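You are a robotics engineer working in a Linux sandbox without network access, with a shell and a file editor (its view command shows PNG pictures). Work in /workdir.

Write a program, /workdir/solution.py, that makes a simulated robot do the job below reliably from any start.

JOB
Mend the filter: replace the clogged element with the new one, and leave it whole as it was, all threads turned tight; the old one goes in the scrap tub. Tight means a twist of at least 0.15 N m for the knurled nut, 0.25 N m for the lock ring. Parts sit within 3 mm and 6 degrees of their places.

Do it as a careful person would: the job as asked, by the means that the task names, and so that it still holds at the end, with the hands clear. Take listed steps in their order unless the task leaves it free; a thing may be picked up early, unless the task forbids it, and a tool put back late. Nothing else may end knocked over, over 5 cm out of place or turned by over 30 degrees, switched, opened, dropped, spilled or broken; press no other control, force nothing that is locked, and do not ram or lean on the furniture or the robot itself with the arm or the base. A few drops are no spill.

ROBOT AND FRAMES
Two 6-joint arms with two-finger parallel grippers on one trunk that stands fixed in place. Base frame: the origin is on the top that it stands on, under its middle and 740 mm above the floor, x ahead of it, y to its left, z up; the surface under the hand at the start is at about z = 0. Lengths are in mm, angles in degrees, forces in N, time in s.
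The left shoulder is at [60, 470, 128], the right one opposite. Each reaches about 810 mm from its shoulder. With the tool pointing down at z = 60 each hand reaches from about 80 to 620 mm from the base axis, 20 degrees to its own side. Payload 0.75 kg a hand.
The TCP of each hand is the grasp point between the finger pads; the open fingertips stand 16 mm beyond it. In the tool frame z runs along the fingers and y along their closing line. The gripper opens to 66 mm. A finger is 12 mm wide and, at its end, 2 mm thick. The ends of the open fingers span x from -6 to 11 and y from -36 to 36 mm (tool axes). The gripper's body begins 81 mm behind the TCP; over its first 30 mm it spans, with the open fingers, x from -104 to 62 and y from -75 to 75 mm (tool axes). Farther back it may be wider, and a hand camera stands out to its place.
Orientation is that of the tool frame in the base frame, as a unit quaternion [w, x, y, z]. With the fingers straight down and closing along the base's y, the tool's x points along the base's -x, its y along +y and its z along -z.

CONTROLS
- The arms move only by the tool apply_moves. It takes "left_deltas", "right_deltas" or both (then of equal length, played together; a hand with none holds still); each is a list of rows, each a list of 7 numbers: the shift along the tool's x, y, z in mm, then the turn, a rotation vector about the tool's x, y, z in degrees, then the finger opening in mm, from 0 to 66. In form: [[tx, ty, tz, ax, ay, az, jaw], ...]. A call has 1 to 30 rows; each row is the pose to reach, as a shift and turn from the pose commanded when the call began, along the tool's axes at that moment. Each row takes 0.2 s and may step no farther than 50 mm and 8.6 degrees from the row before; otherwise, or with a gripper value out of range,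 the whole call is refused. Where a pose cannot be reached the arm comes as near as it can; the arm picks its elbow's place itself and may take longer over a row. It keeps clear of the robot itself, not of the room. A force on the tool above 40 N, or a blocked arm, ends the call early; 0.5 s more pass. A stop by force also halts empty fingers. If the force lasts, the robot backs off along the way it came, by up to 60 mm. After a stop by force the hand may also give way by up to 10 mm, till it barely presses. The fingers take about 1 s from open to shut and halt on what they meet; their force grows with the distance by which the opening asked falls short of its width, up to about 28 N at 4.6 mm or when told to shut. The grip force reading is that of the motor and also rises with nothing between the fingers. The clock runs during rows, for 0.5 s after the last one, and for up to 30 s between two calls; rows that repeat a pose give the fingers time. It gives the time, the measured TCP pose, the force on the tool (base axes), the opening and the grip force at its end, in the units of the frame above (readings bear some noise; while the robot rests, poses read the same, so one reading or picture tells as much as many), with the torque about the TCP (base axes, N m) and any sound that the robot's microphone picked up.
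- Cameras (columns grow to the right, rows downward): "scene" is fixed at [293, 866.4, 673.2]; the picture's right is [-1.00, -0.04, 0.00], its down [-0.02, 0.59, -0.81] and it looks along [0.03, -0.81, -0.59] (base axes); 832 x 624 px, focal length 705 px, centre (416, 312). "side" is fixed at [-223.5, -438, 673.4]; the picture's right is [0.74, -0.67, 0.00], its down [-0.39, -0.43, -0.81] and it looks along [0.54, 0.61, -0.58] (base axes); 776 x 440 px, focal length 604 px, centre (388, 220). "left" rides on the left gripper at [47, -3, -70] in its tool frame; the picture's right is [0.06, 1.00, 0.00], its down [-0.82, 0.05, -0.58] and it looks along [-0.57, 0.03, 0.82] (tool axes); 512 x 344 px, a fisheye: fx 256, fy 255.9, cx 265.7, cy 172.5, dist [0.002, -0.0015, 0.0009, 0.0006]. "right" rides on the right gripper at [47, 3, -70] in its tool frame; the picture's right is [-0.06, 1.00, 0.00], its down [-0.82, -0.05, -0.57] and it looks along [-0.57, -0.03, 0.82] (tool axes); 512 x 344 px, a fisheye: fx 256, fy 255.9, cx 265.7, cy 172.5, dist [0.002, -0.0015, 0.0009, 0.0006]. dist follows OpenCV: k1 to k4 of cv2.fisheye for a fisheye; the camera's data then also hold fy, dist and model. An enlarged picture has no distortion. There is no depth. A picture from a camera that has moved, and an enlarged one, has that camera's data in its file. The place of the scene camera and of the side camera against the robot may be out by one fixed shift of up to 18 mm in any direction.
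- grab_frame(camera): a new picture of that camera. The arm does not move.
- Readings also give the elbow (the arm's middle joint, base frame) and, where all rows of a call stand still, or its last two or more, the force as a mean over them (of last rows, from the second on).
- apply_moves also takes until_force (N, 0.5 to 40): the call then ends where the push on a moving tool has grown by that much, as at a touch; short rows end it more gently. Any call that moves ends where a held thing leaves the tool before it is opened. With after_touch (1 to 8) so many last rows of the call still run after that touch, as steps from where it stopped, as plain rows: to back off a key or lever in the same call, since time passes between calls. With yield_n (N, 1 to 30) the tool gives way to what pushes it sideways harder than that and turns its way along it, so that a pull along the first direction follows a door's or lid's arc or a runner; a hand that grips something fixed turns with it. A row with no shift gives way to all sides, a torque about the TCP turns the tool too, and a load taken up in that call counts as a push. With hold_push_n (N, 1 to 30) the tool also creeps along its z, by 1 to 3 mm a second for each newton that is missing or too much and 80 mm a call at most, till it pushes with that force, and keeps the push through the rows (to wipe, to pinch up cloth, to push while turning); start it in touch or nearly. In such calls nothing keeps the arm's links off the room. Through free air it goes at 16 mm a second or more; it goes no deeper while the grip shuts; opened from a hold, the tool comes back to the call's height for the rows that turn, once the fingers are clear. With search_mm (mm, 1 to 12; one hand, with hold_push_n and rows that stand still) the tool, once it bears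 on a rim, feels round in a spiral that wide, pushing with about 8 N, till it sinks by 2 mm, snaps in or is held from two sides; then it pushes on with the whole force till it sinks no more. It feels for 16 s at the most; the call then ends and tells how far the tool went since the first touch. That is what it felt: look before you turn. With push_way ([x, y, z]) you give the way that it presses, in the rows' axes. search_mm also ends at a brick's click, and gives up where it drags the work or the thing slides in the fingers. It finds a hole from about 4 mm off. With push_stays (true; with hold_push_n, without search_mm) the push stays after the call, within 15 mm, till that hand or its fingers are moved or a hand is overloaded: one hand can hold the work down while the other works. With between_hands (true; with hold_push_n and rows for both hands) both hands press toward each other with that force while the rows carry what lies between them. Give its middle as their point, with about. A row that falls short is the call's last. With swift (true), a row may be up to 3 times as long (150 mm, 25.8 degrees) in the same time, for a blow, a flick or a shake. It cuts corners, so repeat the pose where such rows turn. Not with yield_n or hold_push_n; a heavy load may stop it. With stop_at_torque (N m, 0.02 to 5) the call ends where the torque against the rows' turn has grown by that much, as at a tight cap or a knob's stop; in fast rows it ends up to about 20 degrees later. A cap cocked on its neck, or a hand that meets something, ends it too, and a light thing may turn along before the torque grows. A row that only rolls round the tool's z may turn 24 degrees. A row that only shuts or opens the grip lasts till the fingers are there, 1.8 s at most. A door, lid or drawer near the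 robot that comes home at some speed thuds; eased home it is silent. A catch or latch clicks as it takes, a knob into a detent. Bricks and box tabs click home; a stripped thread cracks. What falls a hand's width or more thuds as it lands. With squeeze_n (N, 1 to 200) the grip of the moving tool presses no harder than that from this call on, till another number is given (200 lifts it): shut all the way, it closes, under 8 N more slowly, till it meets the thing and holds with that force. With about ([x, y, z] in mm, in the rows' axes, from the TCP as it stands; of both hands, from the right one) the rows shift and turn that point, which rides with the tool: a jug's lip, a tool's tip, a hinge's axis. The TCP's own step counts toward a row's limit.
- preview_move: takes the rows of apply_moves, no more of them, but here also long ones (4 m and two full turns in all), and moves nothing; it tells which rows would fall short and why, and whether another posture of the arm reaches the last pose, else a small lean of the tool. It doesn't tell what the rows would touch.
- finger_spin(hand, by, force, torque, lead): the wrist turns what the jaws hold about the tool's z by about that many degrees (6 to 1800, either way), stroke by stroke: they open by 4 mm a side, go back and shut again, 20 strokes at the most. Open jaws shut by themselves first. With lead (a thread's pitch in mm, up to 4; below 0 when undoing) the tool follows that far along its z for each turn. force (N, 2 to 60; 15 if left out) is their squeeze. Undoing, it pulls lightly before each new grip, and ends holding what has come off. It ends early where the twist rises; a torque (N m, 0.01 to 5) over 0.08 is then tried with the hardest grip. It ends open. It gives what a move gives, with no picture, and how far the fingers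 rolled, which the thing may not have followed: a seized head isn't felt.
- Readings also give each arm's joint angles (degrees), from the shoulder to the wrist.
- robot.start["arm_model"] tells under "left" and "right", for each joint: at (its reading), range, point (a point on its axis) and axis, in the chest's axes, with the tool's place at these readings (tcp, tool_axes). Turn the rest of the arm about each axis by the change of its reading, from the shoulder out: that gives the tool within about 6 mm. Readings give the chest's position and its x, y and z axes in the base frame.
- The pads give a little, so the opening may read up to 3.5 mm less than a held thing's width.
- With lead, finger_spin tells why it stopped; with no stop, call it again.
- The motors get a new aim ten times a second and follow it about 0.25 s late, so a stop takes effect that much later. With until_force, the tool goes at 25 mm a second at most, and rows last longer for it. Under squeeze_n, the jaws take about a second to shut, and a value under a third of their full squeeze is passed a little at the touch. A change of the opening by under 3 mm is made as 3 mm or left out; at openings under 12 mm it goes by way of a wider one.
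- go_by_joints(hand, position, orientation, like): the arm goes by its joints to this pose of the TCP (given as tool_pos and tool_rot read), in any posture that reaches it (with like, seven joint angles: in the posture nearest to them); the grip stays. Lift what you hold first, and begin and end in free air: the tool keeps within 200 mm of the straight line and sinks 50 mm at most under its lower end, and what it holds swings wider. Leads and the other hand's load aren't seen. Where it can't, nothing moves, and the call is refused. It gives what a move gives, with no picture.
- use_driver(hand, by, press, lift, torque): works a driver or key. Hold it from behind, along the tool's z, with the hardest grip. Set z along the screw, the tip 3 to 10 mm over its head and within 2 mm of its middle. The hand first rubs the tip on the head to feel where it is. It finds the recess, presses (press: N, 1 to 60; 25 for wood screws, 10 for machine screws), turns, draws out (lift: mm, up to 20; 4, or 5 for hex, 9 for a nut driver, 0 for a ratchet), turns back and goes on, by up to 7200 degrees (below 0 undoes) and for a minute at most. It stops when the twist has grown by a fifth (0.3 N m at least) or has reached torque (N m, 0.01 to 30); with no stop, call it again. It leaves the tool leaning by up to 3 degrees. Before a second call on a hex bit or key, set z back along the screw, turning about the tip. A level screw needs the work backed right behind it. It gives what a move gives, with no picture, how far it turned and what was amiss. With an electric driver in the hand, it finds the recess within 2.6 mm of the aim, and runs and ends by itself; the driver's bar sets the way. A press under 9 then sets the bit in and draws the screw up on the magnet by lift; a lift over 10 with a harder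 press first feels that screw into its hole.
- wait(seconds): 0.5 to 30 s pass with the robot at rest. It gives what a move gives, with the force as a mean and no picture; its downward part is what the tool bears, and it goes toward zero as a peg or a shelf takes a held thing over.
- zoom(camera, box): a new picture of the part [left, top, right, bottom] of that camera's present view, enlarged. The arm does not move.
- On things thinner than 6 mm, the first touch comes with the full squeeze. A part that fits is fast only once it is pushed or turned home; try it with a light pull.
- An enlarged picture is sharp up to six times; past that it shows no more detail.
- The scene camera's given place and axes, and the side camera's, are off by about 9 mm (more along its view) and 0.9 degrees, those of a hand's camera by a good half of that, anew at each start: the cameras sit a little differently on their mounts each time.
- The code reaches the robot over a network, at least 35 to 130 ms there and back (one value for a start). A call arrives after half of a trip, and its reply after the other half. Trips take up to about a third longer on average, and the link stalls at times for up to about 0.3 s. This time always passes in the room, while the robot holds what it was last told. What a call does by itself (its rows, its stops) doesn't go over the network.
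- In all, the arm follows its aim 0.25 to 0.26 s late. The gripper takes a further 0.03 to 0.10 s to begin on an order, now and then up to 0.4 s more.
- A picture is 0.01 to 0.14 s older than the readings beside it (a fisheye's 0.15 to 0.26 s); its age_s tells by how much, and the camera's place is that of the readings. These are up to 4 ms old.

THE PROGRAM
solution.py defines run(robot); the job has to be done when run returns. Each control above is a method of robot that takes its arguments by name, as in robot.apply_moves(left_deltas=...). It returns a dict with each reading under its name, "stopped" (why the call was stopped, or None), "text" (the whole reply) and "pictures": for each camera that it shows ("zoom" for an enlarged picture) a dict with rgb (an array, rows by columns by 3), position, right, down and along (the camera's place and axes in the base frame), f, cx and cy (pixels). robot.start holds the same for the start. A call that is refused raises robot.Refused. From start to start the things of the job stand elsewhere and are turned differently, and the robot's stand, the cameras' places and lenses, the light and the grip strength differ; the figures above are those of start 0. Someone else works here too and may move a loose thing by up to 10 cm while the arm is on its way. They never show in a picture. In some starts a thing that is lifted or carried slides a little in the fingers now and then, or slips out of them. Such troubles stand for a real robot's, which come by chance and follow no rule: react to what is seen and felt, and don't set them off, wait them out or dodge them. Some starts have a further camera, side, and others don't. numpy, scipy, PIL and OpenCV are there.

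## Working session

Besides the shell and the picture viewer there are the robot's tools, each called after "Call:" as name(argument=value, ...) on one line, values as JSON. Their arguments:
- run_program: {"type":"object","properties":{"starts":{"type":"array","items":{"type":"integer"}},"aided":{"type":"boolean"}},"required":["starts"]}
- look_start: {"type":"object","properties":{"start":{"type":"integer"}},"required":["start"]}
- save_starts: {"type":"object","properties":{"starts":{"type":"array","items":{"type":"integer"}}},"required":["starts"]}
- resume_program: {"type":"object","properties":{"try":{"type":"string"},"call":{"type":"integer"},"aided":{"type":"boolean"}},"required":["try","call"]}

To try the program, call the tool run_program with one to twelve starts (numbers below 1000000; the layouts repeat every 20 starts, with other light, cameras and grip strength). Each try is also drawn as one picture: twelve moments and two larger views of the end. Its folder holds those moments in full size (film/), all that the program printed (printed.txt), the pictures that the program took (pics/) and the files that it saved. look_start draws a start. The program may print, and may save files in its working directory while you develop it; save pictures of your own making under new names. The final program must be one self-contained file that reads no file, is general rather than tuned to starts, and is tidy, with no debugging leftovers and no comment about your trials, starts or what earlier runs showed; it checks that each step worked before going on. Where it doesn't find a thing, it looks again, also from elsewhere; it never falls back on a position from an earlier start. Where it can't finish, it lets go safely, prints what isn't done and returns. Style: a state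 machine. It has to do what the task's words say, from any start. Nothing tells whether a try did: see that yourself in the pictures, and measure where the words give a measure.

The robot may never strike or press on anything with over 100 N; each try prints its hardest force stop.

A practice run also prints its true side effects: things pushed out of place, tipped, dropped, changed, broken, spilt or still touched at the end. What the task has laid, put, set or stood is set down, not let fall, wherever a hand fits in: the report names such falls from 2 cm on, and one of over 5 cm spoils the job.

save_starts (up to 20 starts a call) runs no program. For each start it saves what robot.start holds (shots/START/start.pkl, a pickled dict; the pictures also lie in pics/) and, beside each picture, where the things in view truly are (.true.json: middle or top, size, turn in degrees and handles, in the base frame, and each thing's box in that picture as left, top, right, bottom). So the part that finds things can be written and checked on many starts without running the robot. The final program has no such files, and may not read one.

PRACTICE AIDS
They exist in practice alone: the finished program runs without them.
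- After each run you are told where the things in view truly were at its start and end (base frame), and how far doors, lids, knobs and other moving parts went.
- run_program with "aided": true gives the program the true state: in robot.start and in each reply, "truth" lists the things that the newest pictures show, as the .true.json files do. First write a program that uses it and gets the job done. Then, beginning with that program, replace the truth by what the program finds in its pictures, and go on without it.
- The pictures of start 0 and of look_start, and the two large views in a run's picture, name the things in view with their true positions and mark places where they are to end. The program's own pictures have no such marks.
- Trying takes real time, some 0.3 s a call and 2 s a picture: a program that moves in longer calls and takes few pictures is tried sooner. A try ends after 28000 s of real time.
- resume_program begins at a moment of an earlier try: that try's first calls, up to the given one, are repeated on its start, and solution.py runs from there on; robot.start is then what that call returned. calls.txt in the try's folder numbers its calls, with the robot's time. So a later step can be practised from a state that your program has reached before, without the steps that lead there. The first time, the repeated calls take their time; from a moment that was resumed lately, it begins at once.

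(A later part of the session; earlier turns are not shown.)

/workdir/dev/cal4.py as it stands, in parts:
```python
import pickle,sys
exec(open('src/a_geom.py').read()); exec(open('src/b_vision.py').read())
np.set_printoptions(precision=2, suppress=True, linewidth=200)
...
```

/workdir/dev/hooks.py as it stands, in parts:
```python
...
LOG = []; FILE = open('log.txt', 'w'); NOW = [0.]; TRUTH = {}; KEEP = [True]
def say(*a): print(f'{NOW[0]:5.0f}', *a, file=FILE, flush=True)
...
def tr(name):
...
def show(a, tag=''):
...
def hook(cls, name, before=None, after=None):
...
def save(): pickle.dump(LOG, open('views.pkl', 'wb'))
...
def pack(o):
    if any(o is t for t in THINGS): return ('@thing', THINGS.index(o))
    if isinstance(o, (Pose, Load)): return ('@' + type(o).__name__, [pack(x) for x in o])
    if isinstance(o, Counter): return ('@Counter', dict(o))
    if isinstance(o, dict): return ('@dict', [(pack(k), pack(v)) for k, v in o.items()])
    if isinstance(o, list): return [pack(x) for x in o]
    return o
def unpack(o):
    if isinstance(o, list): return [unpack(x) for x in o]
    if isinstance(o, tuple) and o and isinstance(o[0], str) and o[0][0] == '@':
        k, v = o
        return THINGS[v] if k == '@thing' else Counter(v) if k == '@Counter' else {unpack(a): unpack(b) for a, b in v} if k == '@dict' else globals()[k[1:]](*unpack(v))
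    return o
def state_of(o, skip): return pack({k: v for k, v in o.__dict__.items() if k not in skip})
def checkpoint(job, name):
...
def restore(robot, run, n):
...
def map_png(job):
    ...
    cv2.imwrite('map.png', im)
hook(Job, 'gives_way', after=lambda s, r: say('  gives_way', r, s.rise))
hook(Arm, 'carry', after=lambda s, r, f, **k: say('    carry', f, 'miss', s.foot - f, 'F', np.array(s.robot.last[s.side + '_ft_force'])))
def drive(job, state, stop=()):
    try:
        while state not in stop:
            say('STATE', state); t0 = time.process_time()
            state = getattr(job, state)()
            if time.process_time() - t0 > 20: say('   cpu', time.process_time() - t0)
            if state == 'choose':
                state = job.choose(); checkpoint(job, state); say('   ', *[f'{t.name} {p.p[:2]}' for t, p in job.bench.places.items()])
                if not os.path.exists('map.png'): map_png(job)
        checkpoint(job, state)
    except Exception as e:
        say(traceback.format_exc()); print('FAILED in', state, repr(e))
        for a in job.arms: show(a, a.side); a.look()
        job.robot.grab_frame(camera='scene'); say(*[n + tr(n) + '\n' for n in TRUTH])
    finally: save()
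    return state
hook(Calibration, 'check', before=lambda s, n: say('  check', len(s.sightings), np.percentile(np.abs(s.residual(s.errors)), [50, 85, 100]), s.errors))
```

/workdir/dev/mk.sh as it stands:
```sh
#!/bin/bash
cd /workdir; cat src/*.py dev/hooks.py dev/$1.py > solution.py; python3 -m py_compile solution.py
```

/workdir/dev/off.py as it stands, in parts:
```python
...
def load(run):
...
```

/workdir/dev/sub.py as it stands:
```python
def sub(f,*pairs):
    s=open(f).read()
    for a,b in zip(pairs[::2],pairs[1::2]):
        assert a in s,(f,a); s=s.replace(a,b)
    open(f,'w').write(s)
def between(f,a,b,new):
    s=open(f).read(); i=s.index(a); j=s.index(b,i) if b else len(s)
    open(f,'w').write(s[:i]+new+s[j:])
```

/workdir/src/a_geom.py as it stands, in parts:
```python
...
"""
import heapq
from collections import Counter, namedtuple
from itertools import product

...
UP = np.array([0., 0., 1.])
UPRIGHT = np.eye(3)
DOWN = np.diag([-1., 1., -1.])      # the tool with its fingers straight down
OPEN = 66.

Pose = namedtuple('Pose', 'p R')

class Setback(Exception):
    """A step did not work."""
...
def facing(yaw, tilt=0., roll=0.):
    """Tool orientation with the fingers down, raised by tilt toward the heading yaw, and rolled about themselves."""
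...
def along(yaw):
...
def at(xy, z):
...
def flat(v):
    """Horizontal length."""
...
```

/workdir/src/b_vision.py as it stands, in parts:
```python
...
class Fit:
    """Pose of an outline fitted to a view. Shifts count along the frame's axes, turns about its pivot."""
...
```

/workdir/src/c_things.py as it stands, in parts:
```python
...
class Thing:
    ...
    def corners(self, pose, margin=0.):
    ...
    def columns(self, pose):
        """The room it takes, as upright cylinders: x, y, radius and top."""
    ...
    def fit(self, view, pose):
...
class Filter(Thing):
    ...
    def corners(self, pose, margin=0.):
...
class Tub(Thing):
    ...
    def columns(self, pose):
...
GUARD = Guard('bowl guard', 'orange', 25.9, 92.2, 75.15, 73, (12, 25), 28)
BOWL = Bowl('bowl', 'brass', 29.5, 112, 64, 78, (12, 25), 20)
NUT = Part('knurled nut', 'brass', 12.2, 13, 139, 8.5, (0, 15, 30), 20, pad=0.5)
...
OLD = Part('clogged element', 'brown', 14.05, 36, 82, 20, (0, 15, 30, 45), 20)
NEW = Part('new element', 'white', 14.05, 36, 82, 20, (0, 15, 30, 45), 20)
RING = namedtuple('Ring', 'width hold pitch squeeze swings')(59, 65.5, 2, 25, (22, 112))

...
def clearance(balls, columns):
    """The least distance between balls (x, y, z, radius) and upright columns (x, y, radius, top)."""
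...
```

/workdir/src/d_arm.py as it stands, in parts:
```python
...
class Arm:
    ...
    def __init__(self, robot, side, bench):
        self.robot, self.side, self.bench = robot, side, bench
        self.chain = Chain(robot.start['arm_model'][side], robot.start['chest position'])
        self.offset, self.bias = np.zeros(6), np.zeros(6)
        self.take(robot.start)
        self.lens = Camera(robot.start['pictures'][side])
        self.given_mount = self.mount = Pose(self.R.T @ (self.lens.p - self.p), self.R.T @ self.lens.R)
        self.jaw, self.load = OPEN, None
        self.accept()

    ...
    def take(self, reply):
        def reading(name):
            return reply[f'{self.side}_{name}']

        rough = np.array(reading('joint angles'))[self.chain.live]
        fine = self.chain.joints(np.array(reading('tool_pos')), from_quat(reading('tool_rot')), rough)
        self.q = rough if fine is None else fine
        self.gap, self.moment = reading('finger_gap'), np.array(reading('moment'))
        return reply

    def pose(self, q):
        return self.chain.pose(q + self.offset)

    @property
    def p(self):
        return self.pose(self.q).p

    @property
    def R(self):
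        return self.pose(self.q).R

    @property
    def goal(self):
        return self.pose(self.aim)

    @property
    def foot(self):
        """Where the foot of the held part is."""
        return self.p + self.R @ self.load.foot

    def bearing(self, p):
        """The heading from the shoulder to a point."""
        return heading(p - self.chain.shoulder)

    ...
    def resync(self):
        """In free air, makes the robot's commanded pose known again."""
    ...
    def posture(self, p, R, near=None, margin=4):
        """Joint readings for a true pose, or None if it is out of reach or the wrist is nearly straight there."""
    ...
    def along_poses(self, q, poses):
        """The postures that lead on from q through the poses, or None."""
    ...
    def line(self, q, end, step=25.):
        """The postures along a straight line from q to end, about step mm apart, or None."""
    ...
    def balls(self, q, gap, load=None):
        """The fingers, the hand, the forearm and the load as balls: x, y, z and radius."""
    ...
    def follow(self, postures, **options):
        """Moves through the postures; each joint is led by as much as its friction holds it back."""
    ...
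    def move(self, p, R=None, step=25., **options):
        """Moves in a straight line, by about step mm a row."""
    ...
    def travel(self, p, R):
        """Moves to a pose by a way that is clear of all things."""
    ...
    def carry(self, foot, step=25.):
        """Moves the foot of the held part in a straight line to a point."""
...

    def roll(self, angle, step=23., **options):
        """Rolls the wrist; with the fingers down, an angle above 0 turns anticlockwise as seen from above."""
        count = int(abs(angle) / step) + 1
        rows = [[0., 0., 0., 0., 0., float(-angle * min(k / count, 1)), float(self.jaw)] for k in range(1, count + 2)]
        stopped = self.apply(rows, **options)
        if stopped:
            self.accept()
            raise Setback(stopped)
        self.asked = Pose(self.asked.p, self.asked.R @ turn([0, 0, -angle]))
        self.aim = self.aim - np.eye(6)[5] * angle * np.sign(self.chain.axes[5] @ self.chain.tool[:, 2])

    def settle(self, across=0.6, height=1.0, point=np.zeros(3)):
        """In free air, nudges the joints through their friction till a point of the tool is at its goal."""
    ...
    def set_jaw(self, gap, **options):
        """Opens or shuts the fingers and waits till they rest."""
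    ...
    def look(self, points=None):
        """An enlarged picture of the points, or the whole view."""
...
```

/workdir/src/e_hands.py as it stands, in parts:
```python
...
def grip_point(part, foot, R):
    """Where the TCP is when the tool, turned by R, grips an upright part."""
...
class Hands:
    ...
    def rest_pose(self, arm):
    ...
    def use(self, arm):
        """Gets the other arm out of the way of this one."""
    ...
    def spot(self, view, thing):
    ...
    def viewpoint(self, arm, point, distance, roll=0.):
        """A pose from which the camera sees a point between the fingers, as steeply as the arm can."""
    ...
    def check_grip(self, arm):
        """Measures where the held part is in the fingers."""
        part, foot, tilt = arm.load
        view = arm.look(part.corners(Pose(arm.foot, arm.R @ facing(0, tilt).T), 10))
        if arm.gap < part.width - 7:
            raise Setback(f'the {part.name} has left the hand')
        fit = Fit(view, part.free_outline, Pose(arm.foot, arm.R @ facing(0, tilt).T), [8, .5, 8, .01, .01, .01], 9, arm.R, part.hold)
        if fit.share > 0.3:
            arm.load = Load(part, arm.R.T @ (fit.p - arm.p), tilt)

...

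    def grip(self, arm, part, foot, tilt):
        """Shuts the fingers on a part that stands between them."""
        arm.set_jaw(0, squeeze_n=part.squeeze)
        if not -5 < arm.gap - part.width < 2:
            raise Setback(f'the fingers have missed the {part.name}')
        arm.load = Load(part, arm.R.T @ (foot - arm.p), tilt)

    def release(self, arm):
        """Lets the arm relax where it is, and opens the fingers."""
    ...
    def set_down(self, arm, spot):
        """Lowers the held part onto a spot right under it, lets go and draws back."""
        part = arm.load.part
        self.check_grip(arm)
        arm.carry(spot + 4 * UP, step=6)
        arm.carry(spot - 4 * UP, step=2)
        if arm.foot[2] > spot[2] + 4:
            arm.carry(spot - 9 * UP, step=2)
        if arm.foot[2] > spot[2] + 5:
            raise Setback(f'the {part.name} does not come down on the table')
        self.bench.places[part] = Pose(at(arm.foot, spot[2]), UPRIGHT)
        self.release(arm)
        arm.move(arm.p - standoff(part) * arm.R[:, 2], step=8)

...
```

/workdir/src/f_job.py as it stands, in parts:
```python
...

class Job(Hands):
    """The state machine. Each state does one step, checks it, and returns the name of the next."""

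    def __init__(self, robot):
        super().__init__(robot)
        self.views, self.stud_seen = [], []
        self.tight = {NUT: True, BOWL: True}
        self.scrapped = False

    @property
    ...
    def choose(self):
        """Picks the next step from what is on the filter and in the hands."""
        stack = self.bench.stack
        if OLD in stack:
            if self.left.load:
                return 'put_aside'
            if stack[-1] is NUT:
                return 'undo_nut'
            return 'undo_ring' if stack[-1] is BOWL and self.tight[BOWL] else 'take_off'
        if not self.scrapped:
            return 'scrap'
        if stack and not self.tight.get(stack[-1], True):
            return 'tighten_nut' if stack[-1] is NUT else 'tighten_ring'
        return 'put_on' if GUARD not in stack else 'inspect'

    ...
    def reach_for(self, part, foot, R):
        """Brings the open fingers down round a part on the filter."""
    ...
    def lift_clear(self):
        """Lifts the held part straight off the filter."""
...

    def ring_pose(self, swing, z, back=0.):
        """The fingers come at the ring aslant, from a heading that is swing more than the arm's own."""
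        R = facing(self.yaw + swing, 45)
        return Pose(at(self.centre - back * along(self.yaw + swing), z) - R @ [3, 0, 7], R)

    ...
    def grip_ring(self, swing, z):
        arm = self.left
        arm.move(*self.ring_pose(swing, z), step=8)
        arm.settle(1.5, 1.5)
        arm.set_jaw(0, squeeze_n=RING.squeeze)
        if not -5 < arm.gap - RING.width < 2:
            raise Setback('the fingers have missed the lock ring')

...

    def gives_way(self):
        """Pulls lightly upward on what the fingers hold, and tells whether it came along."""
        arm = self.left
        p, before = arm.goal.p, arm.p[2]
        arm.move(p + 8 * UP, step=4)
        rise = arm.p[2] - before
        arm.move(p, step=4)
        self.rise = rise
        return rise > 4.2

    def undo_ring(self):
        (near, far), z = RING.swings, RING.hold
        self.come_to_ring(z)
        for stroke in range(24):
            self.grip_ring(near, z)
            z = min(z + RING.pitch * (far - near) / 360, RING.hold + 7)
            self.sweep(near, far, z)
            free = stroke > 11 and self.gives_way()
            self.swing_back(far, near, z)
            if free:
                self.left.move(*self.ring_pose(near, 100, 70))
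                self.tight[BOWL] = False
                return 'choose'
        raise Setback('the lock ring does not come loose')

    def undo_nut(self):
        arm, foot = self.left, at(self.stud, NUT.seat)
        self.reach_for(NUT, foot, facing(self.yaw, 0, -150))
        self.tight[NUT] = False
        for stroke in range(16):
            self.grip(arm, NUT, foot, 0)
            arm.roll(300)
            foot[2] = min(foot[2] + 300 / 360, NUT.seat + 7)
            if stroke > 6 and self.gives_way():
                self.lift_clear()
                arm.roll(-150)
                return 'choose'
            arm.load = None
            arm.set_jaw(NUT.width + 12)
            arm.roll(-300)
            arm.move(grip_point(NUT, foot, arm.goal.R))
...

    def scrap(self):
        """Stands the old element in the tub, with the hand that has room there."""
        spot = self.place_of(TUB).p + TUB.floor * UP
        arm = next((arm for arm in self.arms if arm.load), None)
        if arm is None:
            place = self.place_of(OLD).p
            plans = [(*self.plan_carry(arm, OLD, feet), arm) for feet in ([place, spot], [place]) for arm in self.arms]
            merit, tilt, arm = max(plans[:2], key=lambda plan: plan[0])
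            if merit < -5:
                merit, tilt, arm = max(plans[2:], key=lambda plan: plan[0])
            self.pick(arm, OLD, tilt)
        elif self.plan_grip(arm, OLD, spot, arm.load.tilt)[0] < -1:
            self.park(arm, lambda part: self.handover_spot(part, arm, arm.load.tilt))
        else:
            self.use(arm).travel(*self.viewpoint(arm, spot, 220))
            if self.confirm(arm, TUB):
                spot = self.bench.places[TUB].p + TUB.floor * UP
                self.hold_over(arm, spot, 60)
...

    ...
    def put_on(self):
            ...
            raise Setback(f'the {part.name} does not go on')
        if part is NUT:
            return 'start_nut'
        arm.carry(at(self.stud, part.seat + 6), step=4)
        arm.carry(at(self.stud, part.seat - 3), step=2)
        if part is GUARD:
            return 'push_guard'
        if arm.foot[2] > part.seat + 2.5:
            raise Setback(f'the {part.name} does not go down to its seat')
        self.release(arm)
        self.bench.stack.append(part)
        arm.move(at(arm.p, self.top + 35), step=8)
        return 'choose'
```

```bash
cd /workdir; cut -c1-200 runs/024_start12/log.txt
```

```text
    0 restore left [-0.01  0.01 -0.05  0.    0.04 -0.01]
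    0 restore right [0. 0. 0. 0. 0. 0.]
 1198 0 22       dp=[-0.97  0.91  1.09] dR=[-0.1  -0.13  0.47] F=[-4.7  8.9  7.3] Mz=-0.04 gap=57.8 [270.0, 100.0] z60.0 yaw -159.0 tilt 
 1214 1 22       dp=[0.16 0.16 0.79] dR=[-0.37 -0.08  0.21] F=[-1.2  1.4  2.4] Mz=0.07 gap=57.8 [270.0, 100.0] z60.0 yaw 111.0 tilt 
 1229 2 22       dp=[-0.05  0.39  0.86] dR=[-0.19 -0.03  0.14] F=[-3.   5.   1.4] Mz=0.10 gap=57.8 [270.0, 100.0] z60.0 yaw 21.0 tilt 
 1243 3 102      dp=[-1.53 -0.39  0.16] dR=[-0.17  0.03  0.01] F=[ 1.3 -5.2  0.4] Mz=0.20 gap=57.8 [270.0, 100.0] z59.0 yaw 11.0 tilt 
 1244 3 92       dp=[-1.55 -0.06  0.17] dR=[-0.12 -0.04 -0.13] F=[ 0.4 -0.5  0.1] Mz=0.06 gap=57.8 [270.0, 100.0] z59.0 yaw 1.0 tilt 
 1246 3 82       dp=[-1.85  0.02  0.33] dR=[-0.1  -0.04 -0.27] F=[1.8 1.9 0. ] Mz=-0.09 gap=57.8 [270.0, 100.0] z59.0 yaw -9.0 tilt 
 1247 3 72       dp=[-1.55 -0.02  0.35] dR=[-0.04 -0.1  -0.04] F=[-0.1  2.4 -1.2] Mz=-0.05 gap=57.8 [270.0, 100.0] z59.0 yaw -19.0 tilt 
 1248 3 62       dp=[-1.73  0.3   0.33] dR=[-0.   -0.25  0.02] F=[-2.   1.  -0.2] Mz=0.04 gap=57.8 [270.0, 100.0] z59.0 yaw -29.0 tilt 
 1250 3 52       dp=[-1.7   0.49  0.41] dR=[-0.07 -0.06  0.15] F=[-2.   0.   1.5] Mz=0.15 gap=57.8 [270.0, 100.0] z59.0 yaw -39.0 tilt 
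 1251 3 42       dp=[-1.53  0.87  0.55] dR=[-0.2  -0.3  -0.06] F=[-2.2  1.3  1.7] Mz=0.10 gap=57.8 [270.0, 100.0] z59.0 yaw -49.0 tilt 
 1253 3 32       dp=[-1.36  1.04  0.82] dR=[ 0.05 -0.06  0.19] F=[-2.6  1.9  2.5] Mz=0.18 gap=57.8 [270.0, 100.0] z59.0 yaw -59.0 tilt 
 1254 3 22       dp=[-1.14  0.93  0.62] dR=[-0.1  -0.19  0.09] F=[-2.9  5.   1.2] Mz=-0.01 gap=57.8 [270.0, 100.0] z59.0 yaw -69.0 tilt 
 1270 4 22       dp=[-0.43  0.64  0.79] dR=[-0.33  0.05  0.23] F=[-1.6  3.4  0.6] Mz=-0.09 gap=57.8 [270.0, 100.0] z59.0 yaw -159.0 tilt 
 1287 5 22       dp=[-0.43  0.72  1.42] dR=[-0.25 -0.14  0.15] F=[-2.1  5.5  2.2] Mz=-0.12 gap=57.8 [270.0, 100.0] z58.0 yaw 111.0 tilt 
 1302 6 22       dp=[-0.92  1.07  0.16] dR=[-0.12 -0.2   0.08] F=[-3.2  5.   2.7] Mz=-0.09 gap=57.8 [270.0, 100.0] z57.0 yaw 22.0 tilt 
 1317 7 22       dp=[-0.34  0.49  1.16] dR=[-0.34 -0.03  0.75] F=[-5.2  7.8  5.5] Mz=0.04 gap=57.8 [270.0, 100.0] z57.0 yaw -68.0 tilt 
 1332 8 22       dp=[-0.8   1.12  1.31] dR=[-0.46 -0.21  0.21] F=[-5.7  6.   5.4] Mz=0.06 gap=57.8 [270.0, 100.0] z57.0 yaw -157.0 tilt 
 1348 9 22       dp=[-0.61  0.75  1.47] dR=[-0.24 -0.21  0.  ] F=[-3.5  4.3  2.4] Mz=-0.11 gap=57.8 [270.0, 100.0] z56.0 yaw 113.0 tilt 
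 1362 10 102     dp=[-0.51  0.39  0.47] dR=[-0.13 -0.17  0.4 ] F=[-1.2  0.8 -0.9] Mz=-0.01 gap=57.8 [270.0, 100.0] z56.0 yaw 103.0 tilt 
 1363 10 92      dp=[-0.54  0.34  0.96] dR=[-0.2  -0.    0.35] F=[-0.6 -0.2  0. ] Mz=0.08 gap=57.8 [270.0, 100.0] z56.0 yaw 93.0 tilt 
 1365 10 82      dp=[-0.74  0.49  0.84] dR=[-0.04 -0.3  -0.03] F=[ 0.2  1.7 -0.2] Mz=-0.10 gap=57.8 [270.0, 100.0] z56.0 yaw 83.0 tilt 
 1366 10 72      dp=[-0.53  0.44  0.54] dR=[-0.15 -0.11 -0.09] F=[-1.  -0.1  0.2] Mz=0.01 gap=57.8 [270.0, 100.0] z56.0 yaw 73.0 tilt 
 1368 10 62      dp=[-0.41  0.51  0.99] dR=[-0.19  0.07  0.18] F=[-0.6 -1.8  0.7] Mz=0.20 gap=57.8 [270.0, 100.0] z56.0 yaw 63.0 tilt 
 1369 10 52      dp=[-0.47  0.56  0.98] dR=[-0.23  0.06 -0.06] F=[-1.7  2.9 -0.1] Mz=-0.10 gap=57.8 [270.0, 100.0] z56.0 yaw 53.0 tilt 
 1370 10 42      dp=[-0.33  0.35  1.04] dR=[-0.25 -0.15  0.4 ] F=[-3.1  3.2  4.5] Mz=0.05 gap=57.8 [270.0, 100.0] z56.0 yaw 43.0 tilt 
 1372 10 32      dp=[-0.35  0.34  1.18] dR=[-0.3  -0.17  0.58] F=[-3.4  2.2  2. ] Mz=0.18 gap=57.8 [270.0, 100.0] z56.0 yaw 33.0 tilt 
 1373 10 22      dp=[-0.01  0.54  1.28] dR=[-0.39 -0.08  0.47] F=[-1.6  3.3  0.1] Mz=0.09 gap=57.8 [270.0, 100.0] z56.0 yaw 23.0 tilt 
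 1386 11 102     dp=[-0.61  0.18  0.56] dR=[-0.23 -0.2   0.35] F=[-1.9  1.6 -0.1] Mz=0.07 gap=57.8 [270.0, 100.0] z55.0 yaw 14.0 tilt 
 1387 11 92      dp=[-0.74  0.13  0.76] dR=[-0.21 -0.16  0.46] F=[-0.5 -0.5 -0.2] Mz=0.06 gap=57.8 [270.0, 100.0] z55.0 yaw 4.0 tilt 
 1389 11 82      dp=[-0.64  0.23  0.8 ] dR=[-0.33  0.12  0.51] F=[-1.9 -0.1  2.4] Mz=0.16 gap=57.8 [270.0, 100.0] z55.0 yaw -6.0 tilt 
 1390 11 72      dp=[-0.83  0.34  0.84] dR=[-0.28 -0.12  0.22] F=[-2.3 -0.9  1.5] Mz=0.13 gap=57.8 [270.0, 100.0] z55.0 yaw -17.0 tilt 
 1392 11 62      dp=[-0.8   0.56  0.9 ] dR=[-0.32 -0.14 -0.12] F=[ 1.  -0.2  0.3] Mz=0.09 gap=57.8 [270.0, 100.0] z55.0 yaw -27.0 tilt 
 1393 11 52      dp=[-0.68  0.46  1.08] dR=[-0.26  0.1   0.31] F=[-1.4 -0.8  1.5] Mz=0.13 gap=57.8 [270.0, 100.0] z55.0 yaw -37.0 tilt 
 1394 11 42      dp=[-0.72  0.39  1.08] dR=[-0.23  0.23  0.25] F=[-2.5  1.4  0.8] Mz=0.10 gap=57.8 [270.0, 100.0] z55.0 yaw -47.0 tilt 
 1396 11 32      dp=[-0.44  0.59  1.22] dR=[-0.11  0.12  0.35] F=[-3.6  3.3  2.2] Mz=0.07 gap=57.8 [270.0, 100.0] z55.0 yaw -57.0 tilt 
 1397 11 22      dp=[-0.32  0.56  1.15] dR=[-0.16 -0.04  0.3 ] F=[-3.2  3.9  2.3] Mz=0.11 gap=57.8 [270.0, 100.0] z55.0 yaw -67.0 tilt 
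 1410 12 102     dp=[-0.19  0.68  0.36] dR=[-0.33 -0.24  0.31] F=[ 0.6 -2.3 -0.2] Mz=0.24 gap=57.8 [270.0, 100.0] z55.0 yaw -76.0 tilt 
 1412 12 92      dp=[-0.51  0.44  0.84] dR=[-0.94 -0.14  0.68] F=[-0.7 -1.7  0.6] Mz=0.30 gap=58.1 [270.0, 100.0] z55.0 yaw -85.0 tilt 
 1413 12 82      dp=[1.46 1.13 1.31] dR=[-0.52 -0.07  1.04] F=[ 0.4 -5.7  0.9] Mz=0.59 gap=58.1 [270.0, 100.0] z55.0 yaw -88.0 tilt 
 1414 12 72      dp=[6.06 1.75 1.24] dR=[-0.64 -0.46  1.18] F=[ 4.3 -0.8 -0.5] Mz=0.20 gap=57.0 [270.0, 100.0] z55.0 yaw -88.0 tilt 
 1416 12 62      dp=[9.48 0.68 1.51] dR=[-0.69 -0.67  1.08] F=[ 7.1 -6.4 -0.1] Mz=0.40 gap=55.5 [270.0, 100.0] z55.0 yaw -88.0 tilt 
 1418 12 52      dp=[11.92 -1.25  2.2 ] dR=[-1.24 -0.65  1.29] F=[ 11.5 -13.3  -0.8] Mz=0.54 gap=55.5 [270.0, 100.0] z55.0 yaw -89.0 tilt 
 1419 12 42      dp=[13.67 -4.    3.07] dR=[-1.52 -0.35  1.27] F=[ 17.5 -24.9  -4.9] Mz=0.78 gap=54.3 [270.0, 100.0] z55.0 yaw -89.0 tilt 
 1428 CHECKPOINT put_on call 939 ['bowl']
 1428 STATE put_on
 1428   plan left bowl guard [317.33 540.64   0.  ] 18.2 12
 1435   locate bowl guard v0 p=[316.67 540.08   1.41] n=80 share=0.89 miss=0.15 x=[ 3.52  0.83  1.41 -0.    0.    0.  ] [truth [319.0, 539.0] z0.0 yaw -15.0 tilt 0 age 0]
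 1444   gripped      p=[317.4  540.16  85.52] dp=[-0.1  -0.15 -0.03] dR=[-0.21  0.49 -0.24] q6=-2.3 F=[-2.3 -1.4  0. ] M=[-0.03 -0.05  0.02] gap=50.5 foot=[316.67 540.08   1.41]
 1446     carry [316.67 540.08  26.41] miss [-0.19  0.59 -0.28] F [-1.4  0.2 -1.3]
 1447   grip bowl guard v1 [17.62  0.35 82.26] tilt 12.0 gap 50.5 foot [316.26 540.75  26.22] [truth [318.0, 539.0] z25.0 yaw -15.0 tilt 0 age 0]
 1448 CHECKPOINT put_on call 953 ['bowl']
 1448     scrap tub [197.9  -56.75]
 1448 STATE put_on
 1456   grip bowl guard v2 [17.68  0.34 82.29] tilt 12.0 gap 50.5 foot [267.06 100.19 191.66] [truth [269.0, 101.0] z191.0 yaw -91.0 tilt 1 age 0]
 1458     carry [267.07  99.87 170.  ] miss [-0.45  0.48  0.7 ] F [ 1.4 -1.7 -0.3]
 1465    slow settle 7s [-0.18 -0.02  0.78] bias [ 0.3   0.28 -0.53 -0.08  0.12  0.25]
 1467     carry [267.07  99.87 154.  ] miss [-0.76  0.08  0.5 ] F [-0.9  1.1 -2. ]
 1472     carry [267.07  99.87  81.15] miss [-0.38 -0.09  0.2 ] F [ 0.9  0.6 -1.5]
 1474     carry [267.07  99.87  72.15] miss [ 0.92 -2.18  3.95] F [ 0.9 -1.3  4.9]
 1475 CHECKPOINT push_guard call 968 ['bowl']
 1477     carry [267.07  99.87  69.15] miss [ 1.42 -2.75  6.83] F [0.6 1.5 5.3]
 1477 push 1     dp=[ 0.72 -1.6   6.83] dR=[-0.78 -0.48 -0.09] F=[0.6 1.5 5.3] Mz=-0.02 gap=50.5 [270.0, 99.0] z75.0 yaw -91.0 tilt 
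 1477 [268.49  97.12  75.98]
 1478     carry [267.07  99.87  66.15] miss [ 1.61 -3.09  9.73] F [-1.2  2.4  8.5]
 1478 push 2     dp=[ 0.72 -1.61  9.71] dR=[-1.01 -0.61  0.01] F=[-1.2  2.4  8.5] Mz=0.04 gap=50.5 [270.0, 99.0] z75.0 yaw -91.0 tilt 
 1478 [268.68  96.77  75.88]
 1480     carry [267.07  99.87  63.15] miss [ 1.74 -3.22 12.62] F [-3.   6.4  8.1]
 1480 push 3     dp=[ 0.81 -1.52 12.61] dR=[-1.16 -0.63  0.06] F=[-3.   6.4  8.1] Mz=-0.04 gap=50.5 [270.0, 99.0] z75.0 yaw -91.0 tilt 
 1480 [268.81  96.65  75.77]
 1481    NOTE 975 heard: snap
 1481     carry [267.07  99.87  60.15] miss [ 1.53 -3.11 14.72] F [-3.3  6.6 14.4]
 1481 push 4     dp=[ 0.5  -0.94 14.69] dR=[-1.48 -0.7   0.14] F=[-3.3  6.6 14.4] Mz=-0.00 gap=50.5 [270.0, 99.0] z74.0 yaw -91.0 tilt 
 1481 [268.6   96.76  74.87]
 1482     carry [267.07  99.87  57.15] miss [ 1.73 -3.45 17.71] F [-6.7 11.1 15.4]
 1482 push 5     dp=[ 0.49 -0.95 17.67] dR=[-1.71 -0.84  0.08] F=[-6.7 11.1 15.4] Mz=-0.01 gap=50.5 [270.0, 99.0] z74.0 yaw -91.0 tilt 
 1482 [268.8   96.41  74.86]
 1484     carry [267.07  99.87  54.15] miss [ 1.78 -3.69 20.61] F [-6.1 10.8 16.2]
 1484 push 6     dp=[ 0.48 -0.96 20.56] dR=[-1.86 -0.88  0.07] F=[-6.1 10.8 16.2] Mz=0.02 gap=50.5 [270.0, 99.0] z74.0 yaw -91.0 tilt 
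 1484 [268.85  96.18  74.76]
 1485     carry [267.07  99.87  51.15] miss [ 2.26 -4.36 23.42] F [-7.7 13.1 20.4]
 1485 push 7     dp=[ 0.58 -0.98 23.34] dR=[-2.31 -1.14  0.16] F=[-7.7 13.1 20.4] Mz=0.02 gap=50.5 [270.0, 99.0] z74.0 yaw -91.0 tilt 
 1485 [269.33  95.5   74.57]
 1487     carry [267.07  99.87  48.15] miss [ 3.6  -6.59 20.7 ] F [-5.   8.  15.1]
 1487 push 8     dp=[ 1.65 -3.02 20.61] dR=[-2.44 -1.33  0.25] F=[-5.   8.  15.1] Mz=0.10 gap=50.2 [270.0, 99.0] z74.0 yaw -92.0 tilt 
 1487 [270.68  93.27  68.85]
 1488     carry [267.07  99.87  45.15] miss [ 3.62 -6.57 23.7 ] F [-3.7  7.2 20.9]
 1488 push 9     dp=[ 1.64 -3.01 23.61] dR=[-2.43 -1.35 -0.  ] F=[-3.7  7.2 20.9] Mz=0.12 gap=50.2 [270.0, 99.0] z74.0 yaw -92.0 tilt 
 1488 [270.69  93.29  68.85]
 1490     carry [267.07  99.87  42.15] miss [ 4.84 -8.17 22.99] F [-2.9  7.7 16.3]
 1490 push 10    dp=[ 2.6  -4.05 22.87] dR=[-2.81 -1.52 -0.08] F=[-2.9  7.7 16.3] Mz=-0.00 gap=50.2 [270.0, 99.0] z74.0 yaw -92.0 tilt 
 1490 [271.91  91.69  65.14]
 1491     carry [267.07  99.87  39.15] miss [ 4.93 -8.27 25.78] F [-4.6  8.6 20.6]
 1491 push 11    dp=[ 2.7  -4.15 25.66] dR=[-2.81 -1.52 -0.08] F=[-4.6  8.6 20.6] Mz=0.00 gap=50.2 [270.0, 99.0] z74.0 yaw -92.0 tilt 
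 1491 [272.01  91.59  64.93]
 1494    NOTE 991 heard: pop
 1494     carry [267.07  99.87  75.15] miss [ 2.64 -4.21  1.43] F [ 3.1 -3.  -2.9]
 1494 relaxed    dp=[ 2.01 -3.29  1.43] dR=[-0.63 -0.43  0.08] F=[ 3.1 -3.  -2.9] Mz=-0.02 gap=50.2 [269.0, 101.0] z86.0 yaw -92.0 tilt 
 1494 [269.72  95.66  76.58]
 1496   gives_way True 7.9283446858900675
 1496 pulled     dp=[ 1.72 -3.49  2.82] dR=[-0.8  -0.46  0.18] F=[ 2.1 -2.8 -2.6] Mz=0.00 gap=50.2 [269.0, 100.0] z87.0 yaw -92.0 tilt 
 1496   release      p=[268.58  96.04 162.14] dp=[ 1.72 -3.49  2.82] dR=[-0.8  -0.46  0.18] q6=-1.7 F=[ 2.1 -2.8 -2.6] M=[-0.09 -0.05  0.  ] gap=50.2 foot=[269.47  95.21  77.98]
 1501 free       dp=[-0.57 -0.99  2.68] dR=[-0.23 -0.01  0.06] F=[ 0.7 -0.8  0.4] Mz=0.01 gap=66.1 [270.0, 100.0] z76.0 yaw -93.0 tilt 
 1502 CHECKPOINT inspect call 1000 ['bowl']
```

```bash
cd /workdir && cat > /tmp/ed.py <<'EOF'
exec(open('dev/sub.py').read())
sub('src/c_things.py',
"RING = namedtuple('Ring', 'width hold pitch squeeze swings')(59, 65.5, 2, 25, (22, 112))",
"""RING = namedtuple('Ring', 'width hold swings')(59, 65.5, (22, 112))


class Thread:
    \"\"\"How far a screwed part stands from its seat.\"\"\"

    def __init__(self, pitch, turns):
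        self.pitch, self.travel = pitch, 360 * turns
        self.backed = 0.        # in degrees
        self.tight = True

    @property
    def rise(self):
        return self.pitch * np.clip(self.backed, 0, self.travel + 90) / 360""")
sub('src/d_arm.py',
"        self.offset, self.bias = np.zeros(6), np.zeros(6)\n", "        self.offset, self.bias, self.heard = np.zeros(6), np.zeros(6), set()\n",
"        self.gap, self.moment = reading('finger_gap'), np.array(reading('moment'))\n",
"""        self.gap, self.force, self.moment = reading('finger_gap'), np.array(reading('ft_force')), np.array(reading('moment'))
        self.heard.update(word for sounds in re.findall('heard:(.*)', reply['text']) for word in re.findall(r'\\w+', sounds))
""",
"    def bearing(self, p):", '''    @property
    def miss(self):
        return self.p - self.goal.p

    def twist(self, centre):
        """The torque on the tool about an upright axis."""
        return self.moment[2] + np.cross(self.p - centre, self.force)[2] / 1000

    def bearing(self, p):''')
sub('src/a_geom.py', "import heapq\n", "import heapq\nimport re\n")
sub('src/e_hands.py',
"        if fit.share > 0.3:\n", "        if fit.share > (0.55 if part is OLD else 0.3):\n",
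"""        arm.carry(spot - 4 * UP, step=2)
        if arm.foot[2] > spot[2] + 4:
            arm.carry(spot - 9 * UP, step=2)
        if arm.foot[2] > spot[2] + 5:
""", """        for depth in (4, 9, 14):
            arm.carry(spot - depth * UP, step=2)
            if arm.miss[2] > 3 and (arm.foot[2] < spot[2] + 4 or depth > 4):
                break
        if arm.foot[2] > spot[2] + 9:
""")
f='src/f_job.py'
sub(f, "        self.tight = {NUT: True, BOWL: True}\n", "        self.nut, self.ring = Thread(1, 6), Thread(2, 3)\n",
"self.tight[BOWL] else 'take_off'", "self.ring.tight else 'take_off'",
"""        if stack and not self.tight.get(stack[-1], True):
            return 'tighten_nut' if stack[-1] is NUT else 'tighten_ring'
""", """        if NUT in stack and not self.nut.tight:
            return 'tighten_nut'
        if BOWL in stack and not self.ring.tight:
            return 'tighten_ring'
""",
"squeeze_n=RING.squeeze", "squeeze_n=HARDEST")
sub('src/a_geom.py', "OPEN = 66.\n", "OPEN = 66.\nHARDEST = 200       # a squeeze that sets the grip no limit\n")
between(f, "    def gives_way(self):", "    def scrap(self):", '''    def gives_way(self):
        """Pulls lightly upward on what the fingers hold, and tells whether it came along."""
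        arm = self.left
        p, before = arm.goal.p, arm.p[2]
        arm.move(p + 8 * UP, step=4)
        rise = arm.p[2] - before
        arm.move(p, step=4)
        return rise > 4.2

    def undo_ring(self):
        (near, far), ring = RING.swings, self.ring
        self.come_to_ring()
        for _ in range(24):
            self.grip_ring(near)
            ring.backed += far - near
            self.sweep(near, far)
            free = ring.backed > ring.travel and self.gives_way()
            self.swing_back(far, near)
            if free:
                self.leave_ring(near)
                ring.tight = False
                return 'choose'
        raise Setback('the lock ring does not come loose')

    @property
    def nut_foot(self):
        return at(self.stud, NUT.seat + self.nut.rise)

    def roll_back(self, angle):
        """Lets go of the nut and rolls the open fingers round it."""
        arm = self.left
        arm.load = None
        arm.set_jaw(NUT.width + 12)
        arm.roll(angle)
        arm.move(grip_point(NUT, self.nut_foot, arm.goal.R))
        arm.settle(1, 1)

    def undo_nut(self):
        arm, nut = self.left, self.nut
        self.reach_for(NUT, self.nut_foot, facing(self.yaw, 0, -150))
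        nut.tight = False
        for _ in range(16):
            self.grip(arm, NUT, self.nut_foot, 0)
            arm.roll(300)
            nut.backed += 300
            if nut.backed > nut.travel + 90 and self.gives_way():
                self.lift_clear()
                arm.roll(-150)
                return 'choose'
            self.roll_back(-300)
        raise Setback('the nut does not come loose')

''')
between(f, "    def ring_pose(self", "    def gives_way(self):", '''    def ring_pose(self, swing, back=0., up=0.):
        """The fingers come at the ring aslant, from a heading that is swing more than the arm's own."""
        R = facing(self.yaw + swing, 45)
        return Pose(at(self.centre - back * along(self.yaw + swing), RING.hold + self.ring.rise + up) - R @ [3, 0, 7], R)

    def sweep(self, start, end, back=0.):
        """Swings the hand round the ring."""
        swings = np.linspace(start, end, int(abs(end - start) / 8) + 2)[1:]
        self.left.follow(self.left.along_poses(self.left.aim, [self.ring_pose(swing, back) for swing in swings]))

    def come_to_ring(self):
        arm = self.use(self.left)
        arm.set_jaw(OPEN)
        arm.travel(*self.ring_pose(RING.swings[0], 70, 32))
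        arm.move(*self.ring_pose(RING.swings[0], 25), step=12)

    def leave_ring(self, swing):
        self.left.move(*self.ring_pose(swing, 70, 32))

    def grip_ring(self, swing):
        arm = self.left
        arm.move(*self.ring_pose(swing), step=8)
        arm.settle(1.5, 1.5)
        arm.set_jaw(0, squeeze_n=HARDEST)
        if not -5 < arm.gap - RING.width < 2:
            raise Setback('the fingers have missed the lock ring')

    def swing_back(self, start, end):
        """Lets go of the ring and swings round it at a distance."""
        self.left.set_jaw(OPEN)
        self.left.move(*self.ring_pose(start, 25), step=12)
        if start != end:
            self.sweep(start, end, 25)

''')
between(f, "        if part is NUT:\n            return 'start_nut'", None, '''        if part is NUT:
            self.bench.stack.append(NUT)
            self.nut.backed = self.nut.travel
            return 'tighten_nut'
        arm.heard.clear()
        arm.carry(at(self.stud, part.seat + 6), step=4)
        arm.carry(at(self.stud, part.seat - 3), step=2)
        if arm.foot[2] > part.seat + 3:
            raise Setback(f'the {part.name} does not go down to its seat')
        self.bench.stack.append(part)
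        if part is GUARD:
            return 'push_guard'
        if part is BOWL:
            self.ring.backed = self.ring.travel + 60
        self.leave_top()
        return 'choose'

    def leave_top(self):
        """Lets go of the uppermost part and rises clear of the filter."""
        self.release(self.left)
        self.left.move(at(self.left.p, self.top + 35), step=8)

    def tighten_nut(self):
        """Runs the nut down; when the twist grows past that of free running, goes on in small steps."""
        arm, nut, twists = self.left, self.nut, []
        if not arm.load:
            self.reach_for(NUT, self.nut_foot, facing(self.yaw, 0, 150))
        for _ in range(14):
            self.grip(arm, NUT, self.nut_foot, 0, HARDEST)
            rolled, miss = 0, arm.miss
            while rolled < 280 and flat(arm.miss - miss) < 5:
                grown = np.array(twists[-2:] or [0]) - (np.percentile(twists, 30) if len(twists) > 8 else 0.1)
                if grown.min() > NUT_TWIST:
                    nut.tight = True
                    self.leave_top()
                    return 'choose'
                step = 4 if grown.max() > 0.08 else 25 if nut.backed < 400 else 50
                arm.roll(-step)
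                rolled, nut.backed = rolled + step, nut.backed - step
                twists.append(arm.twist(self.stud))
            self.roll_back(rolled)
        raise Setback('the nut does not get tight')

    def tighten_ring(self):
        """Turns the ring till it withstands the hardest grip in two strokes running."""
        (near, far), arm, ring = RING.swings, self.left, self.ring
        self.come_to_ring()
        self.sweep(near, far, 25)
        withstood = 0
        for _ in range(22):
            self.grip_ring(far)
            swing, miss, held = far, arm.miss, False
            while swing > near and not held:
                step = 10 if ring.backed < 200 else 45
                ring.backed -= step
                self.sweep(swing, swing - step)
                swing -= step
                held = arm.twist(self.centre) > RING_TWIST or flat(arm.miss - miss) > 4
            withstood = withstood + 1 if held else 0
            self.swing_back(swing, near if withstood == 2 else far)
            if withstood == 2:
                self.leave_ring(near)
                ring.tight = True
                return 'choose'
        raise Setback('the lock ring does not get tight')

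    def push_guard(self):
        arm = self.left
        if not arm.load:
            self.reach_for(GUARD, at(self.stud, GUARD.seat + 1), facing(self.yaw, GUARD.tilts[0]))
            self.grip(arm, GUARD, at(self.stud, GUARD.seat + 1), GUARD.tilts[0])
        for depth in range(7, 32, 3):
            arm.carry(at(self.stud, GUARD.seat - depth), step=3)
            if 'snap' in arm.heard:
                self.leave_top()
                self.snapped = True
                return 'choose'
        raise Setback('the guard does not snap on')

    def inspect(self):
        """Looks whether the filter is whole, and takes the hands away."""
        arm = self.use(self.left)
        arm.travel(*self.viewpoint(arm, at(self.centre, self.top), 70))
        if not self.shows_on_filter(GUARD):
            raise Setback('the guard is not in its place')
        arm.travel(*self.rest_pose(arm))
        return 'done'

    def shows_on_filter(self, part):
        pose = Pose(self.nut_foot if part is NUT else at(self.stud, part.seat), UPRIGHT)
        view = self.left.look(part.corners(pose, 10))
        return Fit(view, part.free_outline, pose, [2, 2, 2, .01, .01, .01], 4).share > 0.4

    # -- setbacks

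    def recover(self):
        """Frees the hands, and finds out where a part is that has left them."""
        for arm in self.arms:
            arm.take(self.robot.wait(seconds=1))
            part = arm.load and arm.load.part
            if part and (part in self.bench.stack or arm.gap < part.width - 7):
                arm.load = None
            if not arm.load:
                arm.set_jaw(arm.gap + 14 if part is None else part.width + 14)
            arm.back_off()
            arm.resync()
            if part and not arm.load and flat(arm.p - self.centre) < 60:
                self.look_for_on_filter(part)
        return 'choose'

    def look_for_on_filter(self, part):
        stack, arm = self.bench.stack, self.left
        if part in stack:
            stack.remove(part)
        stack.append(part)
        arm.set_jaw(OPEN)
        arm.travel(*self.viewpoint(arm, at(self.centre, self.top), 70))
        if not self.shows_on_filter(part):
            stack.remove(part)
''')
sub(f, "        self.scrapped = False\n", "        self.scrapped = self.snapped = False\n",
"        return 'put_on' if GUARD not in stack else 'inspect'", "        if GUARD not in stack:\n            return 'put_on'\n        return 'inspect' if self.snapped else 'push_guard'",
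"class Job(Hands):", "NUT_TWIST, RING_TWIST = 0.26, 0.5       # N m, well over the 0.15 and 0.25 that count as tight\n\n\nclass Job(Hands):")
sub('src/e_hands.py', "def grip(self, arm, part, foot, tilt):", "def grip(self, arm, part, foot, tilt, squeeze=None):", "squeeze_n=part.squeeze)", "squeeze_n=squeeze or part.squeeze)")
sub('src/d_arm.py', "    def roll(self, angle", '''    def back_off(self):
        """Rises straight up from whatever is near, or draws back along the fingers if they lie low."""
        p, R = self.goal
        for way in (-R[:, 2], UP) if flat(R[:, 2]) > 0.6 and not self.load else (UP, -R[:, 2]):
            for distance in range(0, 140, 10):
                q = self.posture(p + distance * way, R, self.aim, margin=1)
                if q is not None and clearance(self.balls(q, self.gap, self.load), self.bench.columns()) > 12:
                    return self.follow(self.line(self.aim, q, 8))

    def roll(self, angle''')
sub('dev/hooks.py', "say('  gives_way', r, s.rise)", "say('  gives_way', r)",
"    if isinstance(o, Counter)", "    if isinstance(o, Thread): return ('@Thread', dict(o.__dict__))\n    if isinstance(o, Counter)",
"        k, v = o\n", "        k, v = o\n        if k == '@Thread': t = Thread(1, 1); t.__dict__.update(v); return t\n")
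between('dev/hooks.py', "def drive(job", "hook(Calibration, 'check'", '''def drive(job, state, stop=('done',), limit=5):
    setbacks = 0
    try:
        while state not in stop:
            say('STATE', state); t0 = time.process_time()
            try: state = getattr(job, state)()
            except (Setback, job.robot.Refused) as e:
                say(traceback.format_exc()); print(f'{NOW[0]:.0f} SETBACK in', state, repr(e)); setbacks += 1
                for a in job.arms: show(a, a.side); a.look()
                job.robot.grab_frame(camera='scene'); say(*[n + tr(n) + '\\n' for n in TRUTH])
                if setbacks > limit or not hasattr(job, '_saved'): print('GAVE UP'); return
                checkpoint(job, 'recover'); state = 'recover'
            if time.process_time() - t0 > 20: say('   cpu', time.process_time() - t0)
            if state == 'choose':
                state = job.choose(); checkpoint(job, state); say('   ', *[f'{t.name} {p.p[:2]}' for t, p in job.bench.places.items()])
                if not os.path.exists('map.png'): map_png(job)
        checkpoint(job, state); print('reached', state)
    except Exception as e:
        say(traceback.format_exc()); print('CRASHED in', state, repr(e))
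    finally: save()
    return state
def twisted(a, r, c):
    if r > 0.2: a.robot.grab_frame(camera='left')
    say(f'    twist {r:.2f} miss', a.miss, 'gap', a.gap, *([tr('knurled nut' if a.load else 'lock ring')] if r > 0.2 else []))
hook(Arm, 'twist', after=twisted)
hook(Job, 'shows_on_filter', after=lambda s, r, p: say('  on filter', p.name, r, f'v{len(LOG) - 1}', tr(p.name)))
''')
EOF
python3 /tmp/ed.py && cat > dev/s5.py <<'EOF'
def run(robot):
    job, state = restore(robot, '022_start12', 577); arm = job.left
    job.nut.tight = job.ring.tight = False; job.nut.backed = job.nut.travel; job.bench.stack.append(NUT)
    state = drive(job, 'tighten_nut', ('put_on',))
    job.reach_for(NUT, job.nut_foot, facing(job.yaw, 0, 50)); job.grip(arm, NUT, job.nut_foot, 0, HARDEST)
    for k in range(22):
        arm.roll(-4); arm.twist(job.stud)
        if flat(arm.miss) > 6: break
    job.leave_top()
    drive(job, state)
EOF
dev/mk.sh s5
```

```text
(no output)
```

Call:
resume_program(try="022_start12", call=577, aided=true)

```text
start 12: the program ran to its end; ended at 1520 s after 375 calls; force stops 0; side effects: none; picture: runs/025_start12/film.png
truly, at the start (base frame, mm): swirl vane middle [270.0, 100.0, 76.0], turned -90.0 degrees; new element middle [370.0, 173.0, 18.0], turned 83.0 degrees; clear filter bowl middle [270.0, 100.0, 120.0], turned -90.0 degrees; knurled nut middle [270.0, 100.0, 145.0], turned -90.0 degrees; lock ring middle [270.0, 100.0, 64.0], turned -90.0 degrees; bowl guard middle [270.0, 100.0, 121.0], turned -90.0 degrees; clogged element middle [270.0, 100.0, 100.0], turned -90.0 degrees; scrap tub top [201.0, -57.0, 4.0], turned 154.0 degrees; scrap tub middle [201.0, -57.0, 23.0], turned 154.0 degrees; leaflet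 middle [566.0, 185.0, 133.0], turned -75.0 degrees
truly, at the end (base frame, mm): swirl vane middle [270.0, 100.0, 76.0], turned -90.0 degrees; new element middle [270.0, 99.0, 100.0], turned 81.0 degrees; end seal middle [270.0, 100.0, 122.0], turned -84.0 degrees; baffle disc middle [270.0, 99.0, 133.0], turned -86.0 degrees; clear filter bowl middle [270.0, 99.0, 120.0], turned -92.0 degrees; knurled nut middle [270.0, 100.0, 145.0], turned 117.0 degrees; lock ring middle [270.0, 100.0, 64.0], turned -88.0 degrees; bowl guard middle [270.0, 100.0, 121.0], turned -91.0 degrees; clogged element middle [201.0, -58.0, 22.0], turned -103.0 degrees; scrap tub top [201.0, -57.0, 4.0], turned 154.0 degrees; leaflet middle [566.0, 185.0, 133.0], turned -75.0 degrees; air hose parcel middle [620.0, -430.0, 45.0], turned -85.0 degrees
reached put_on
reached done
```

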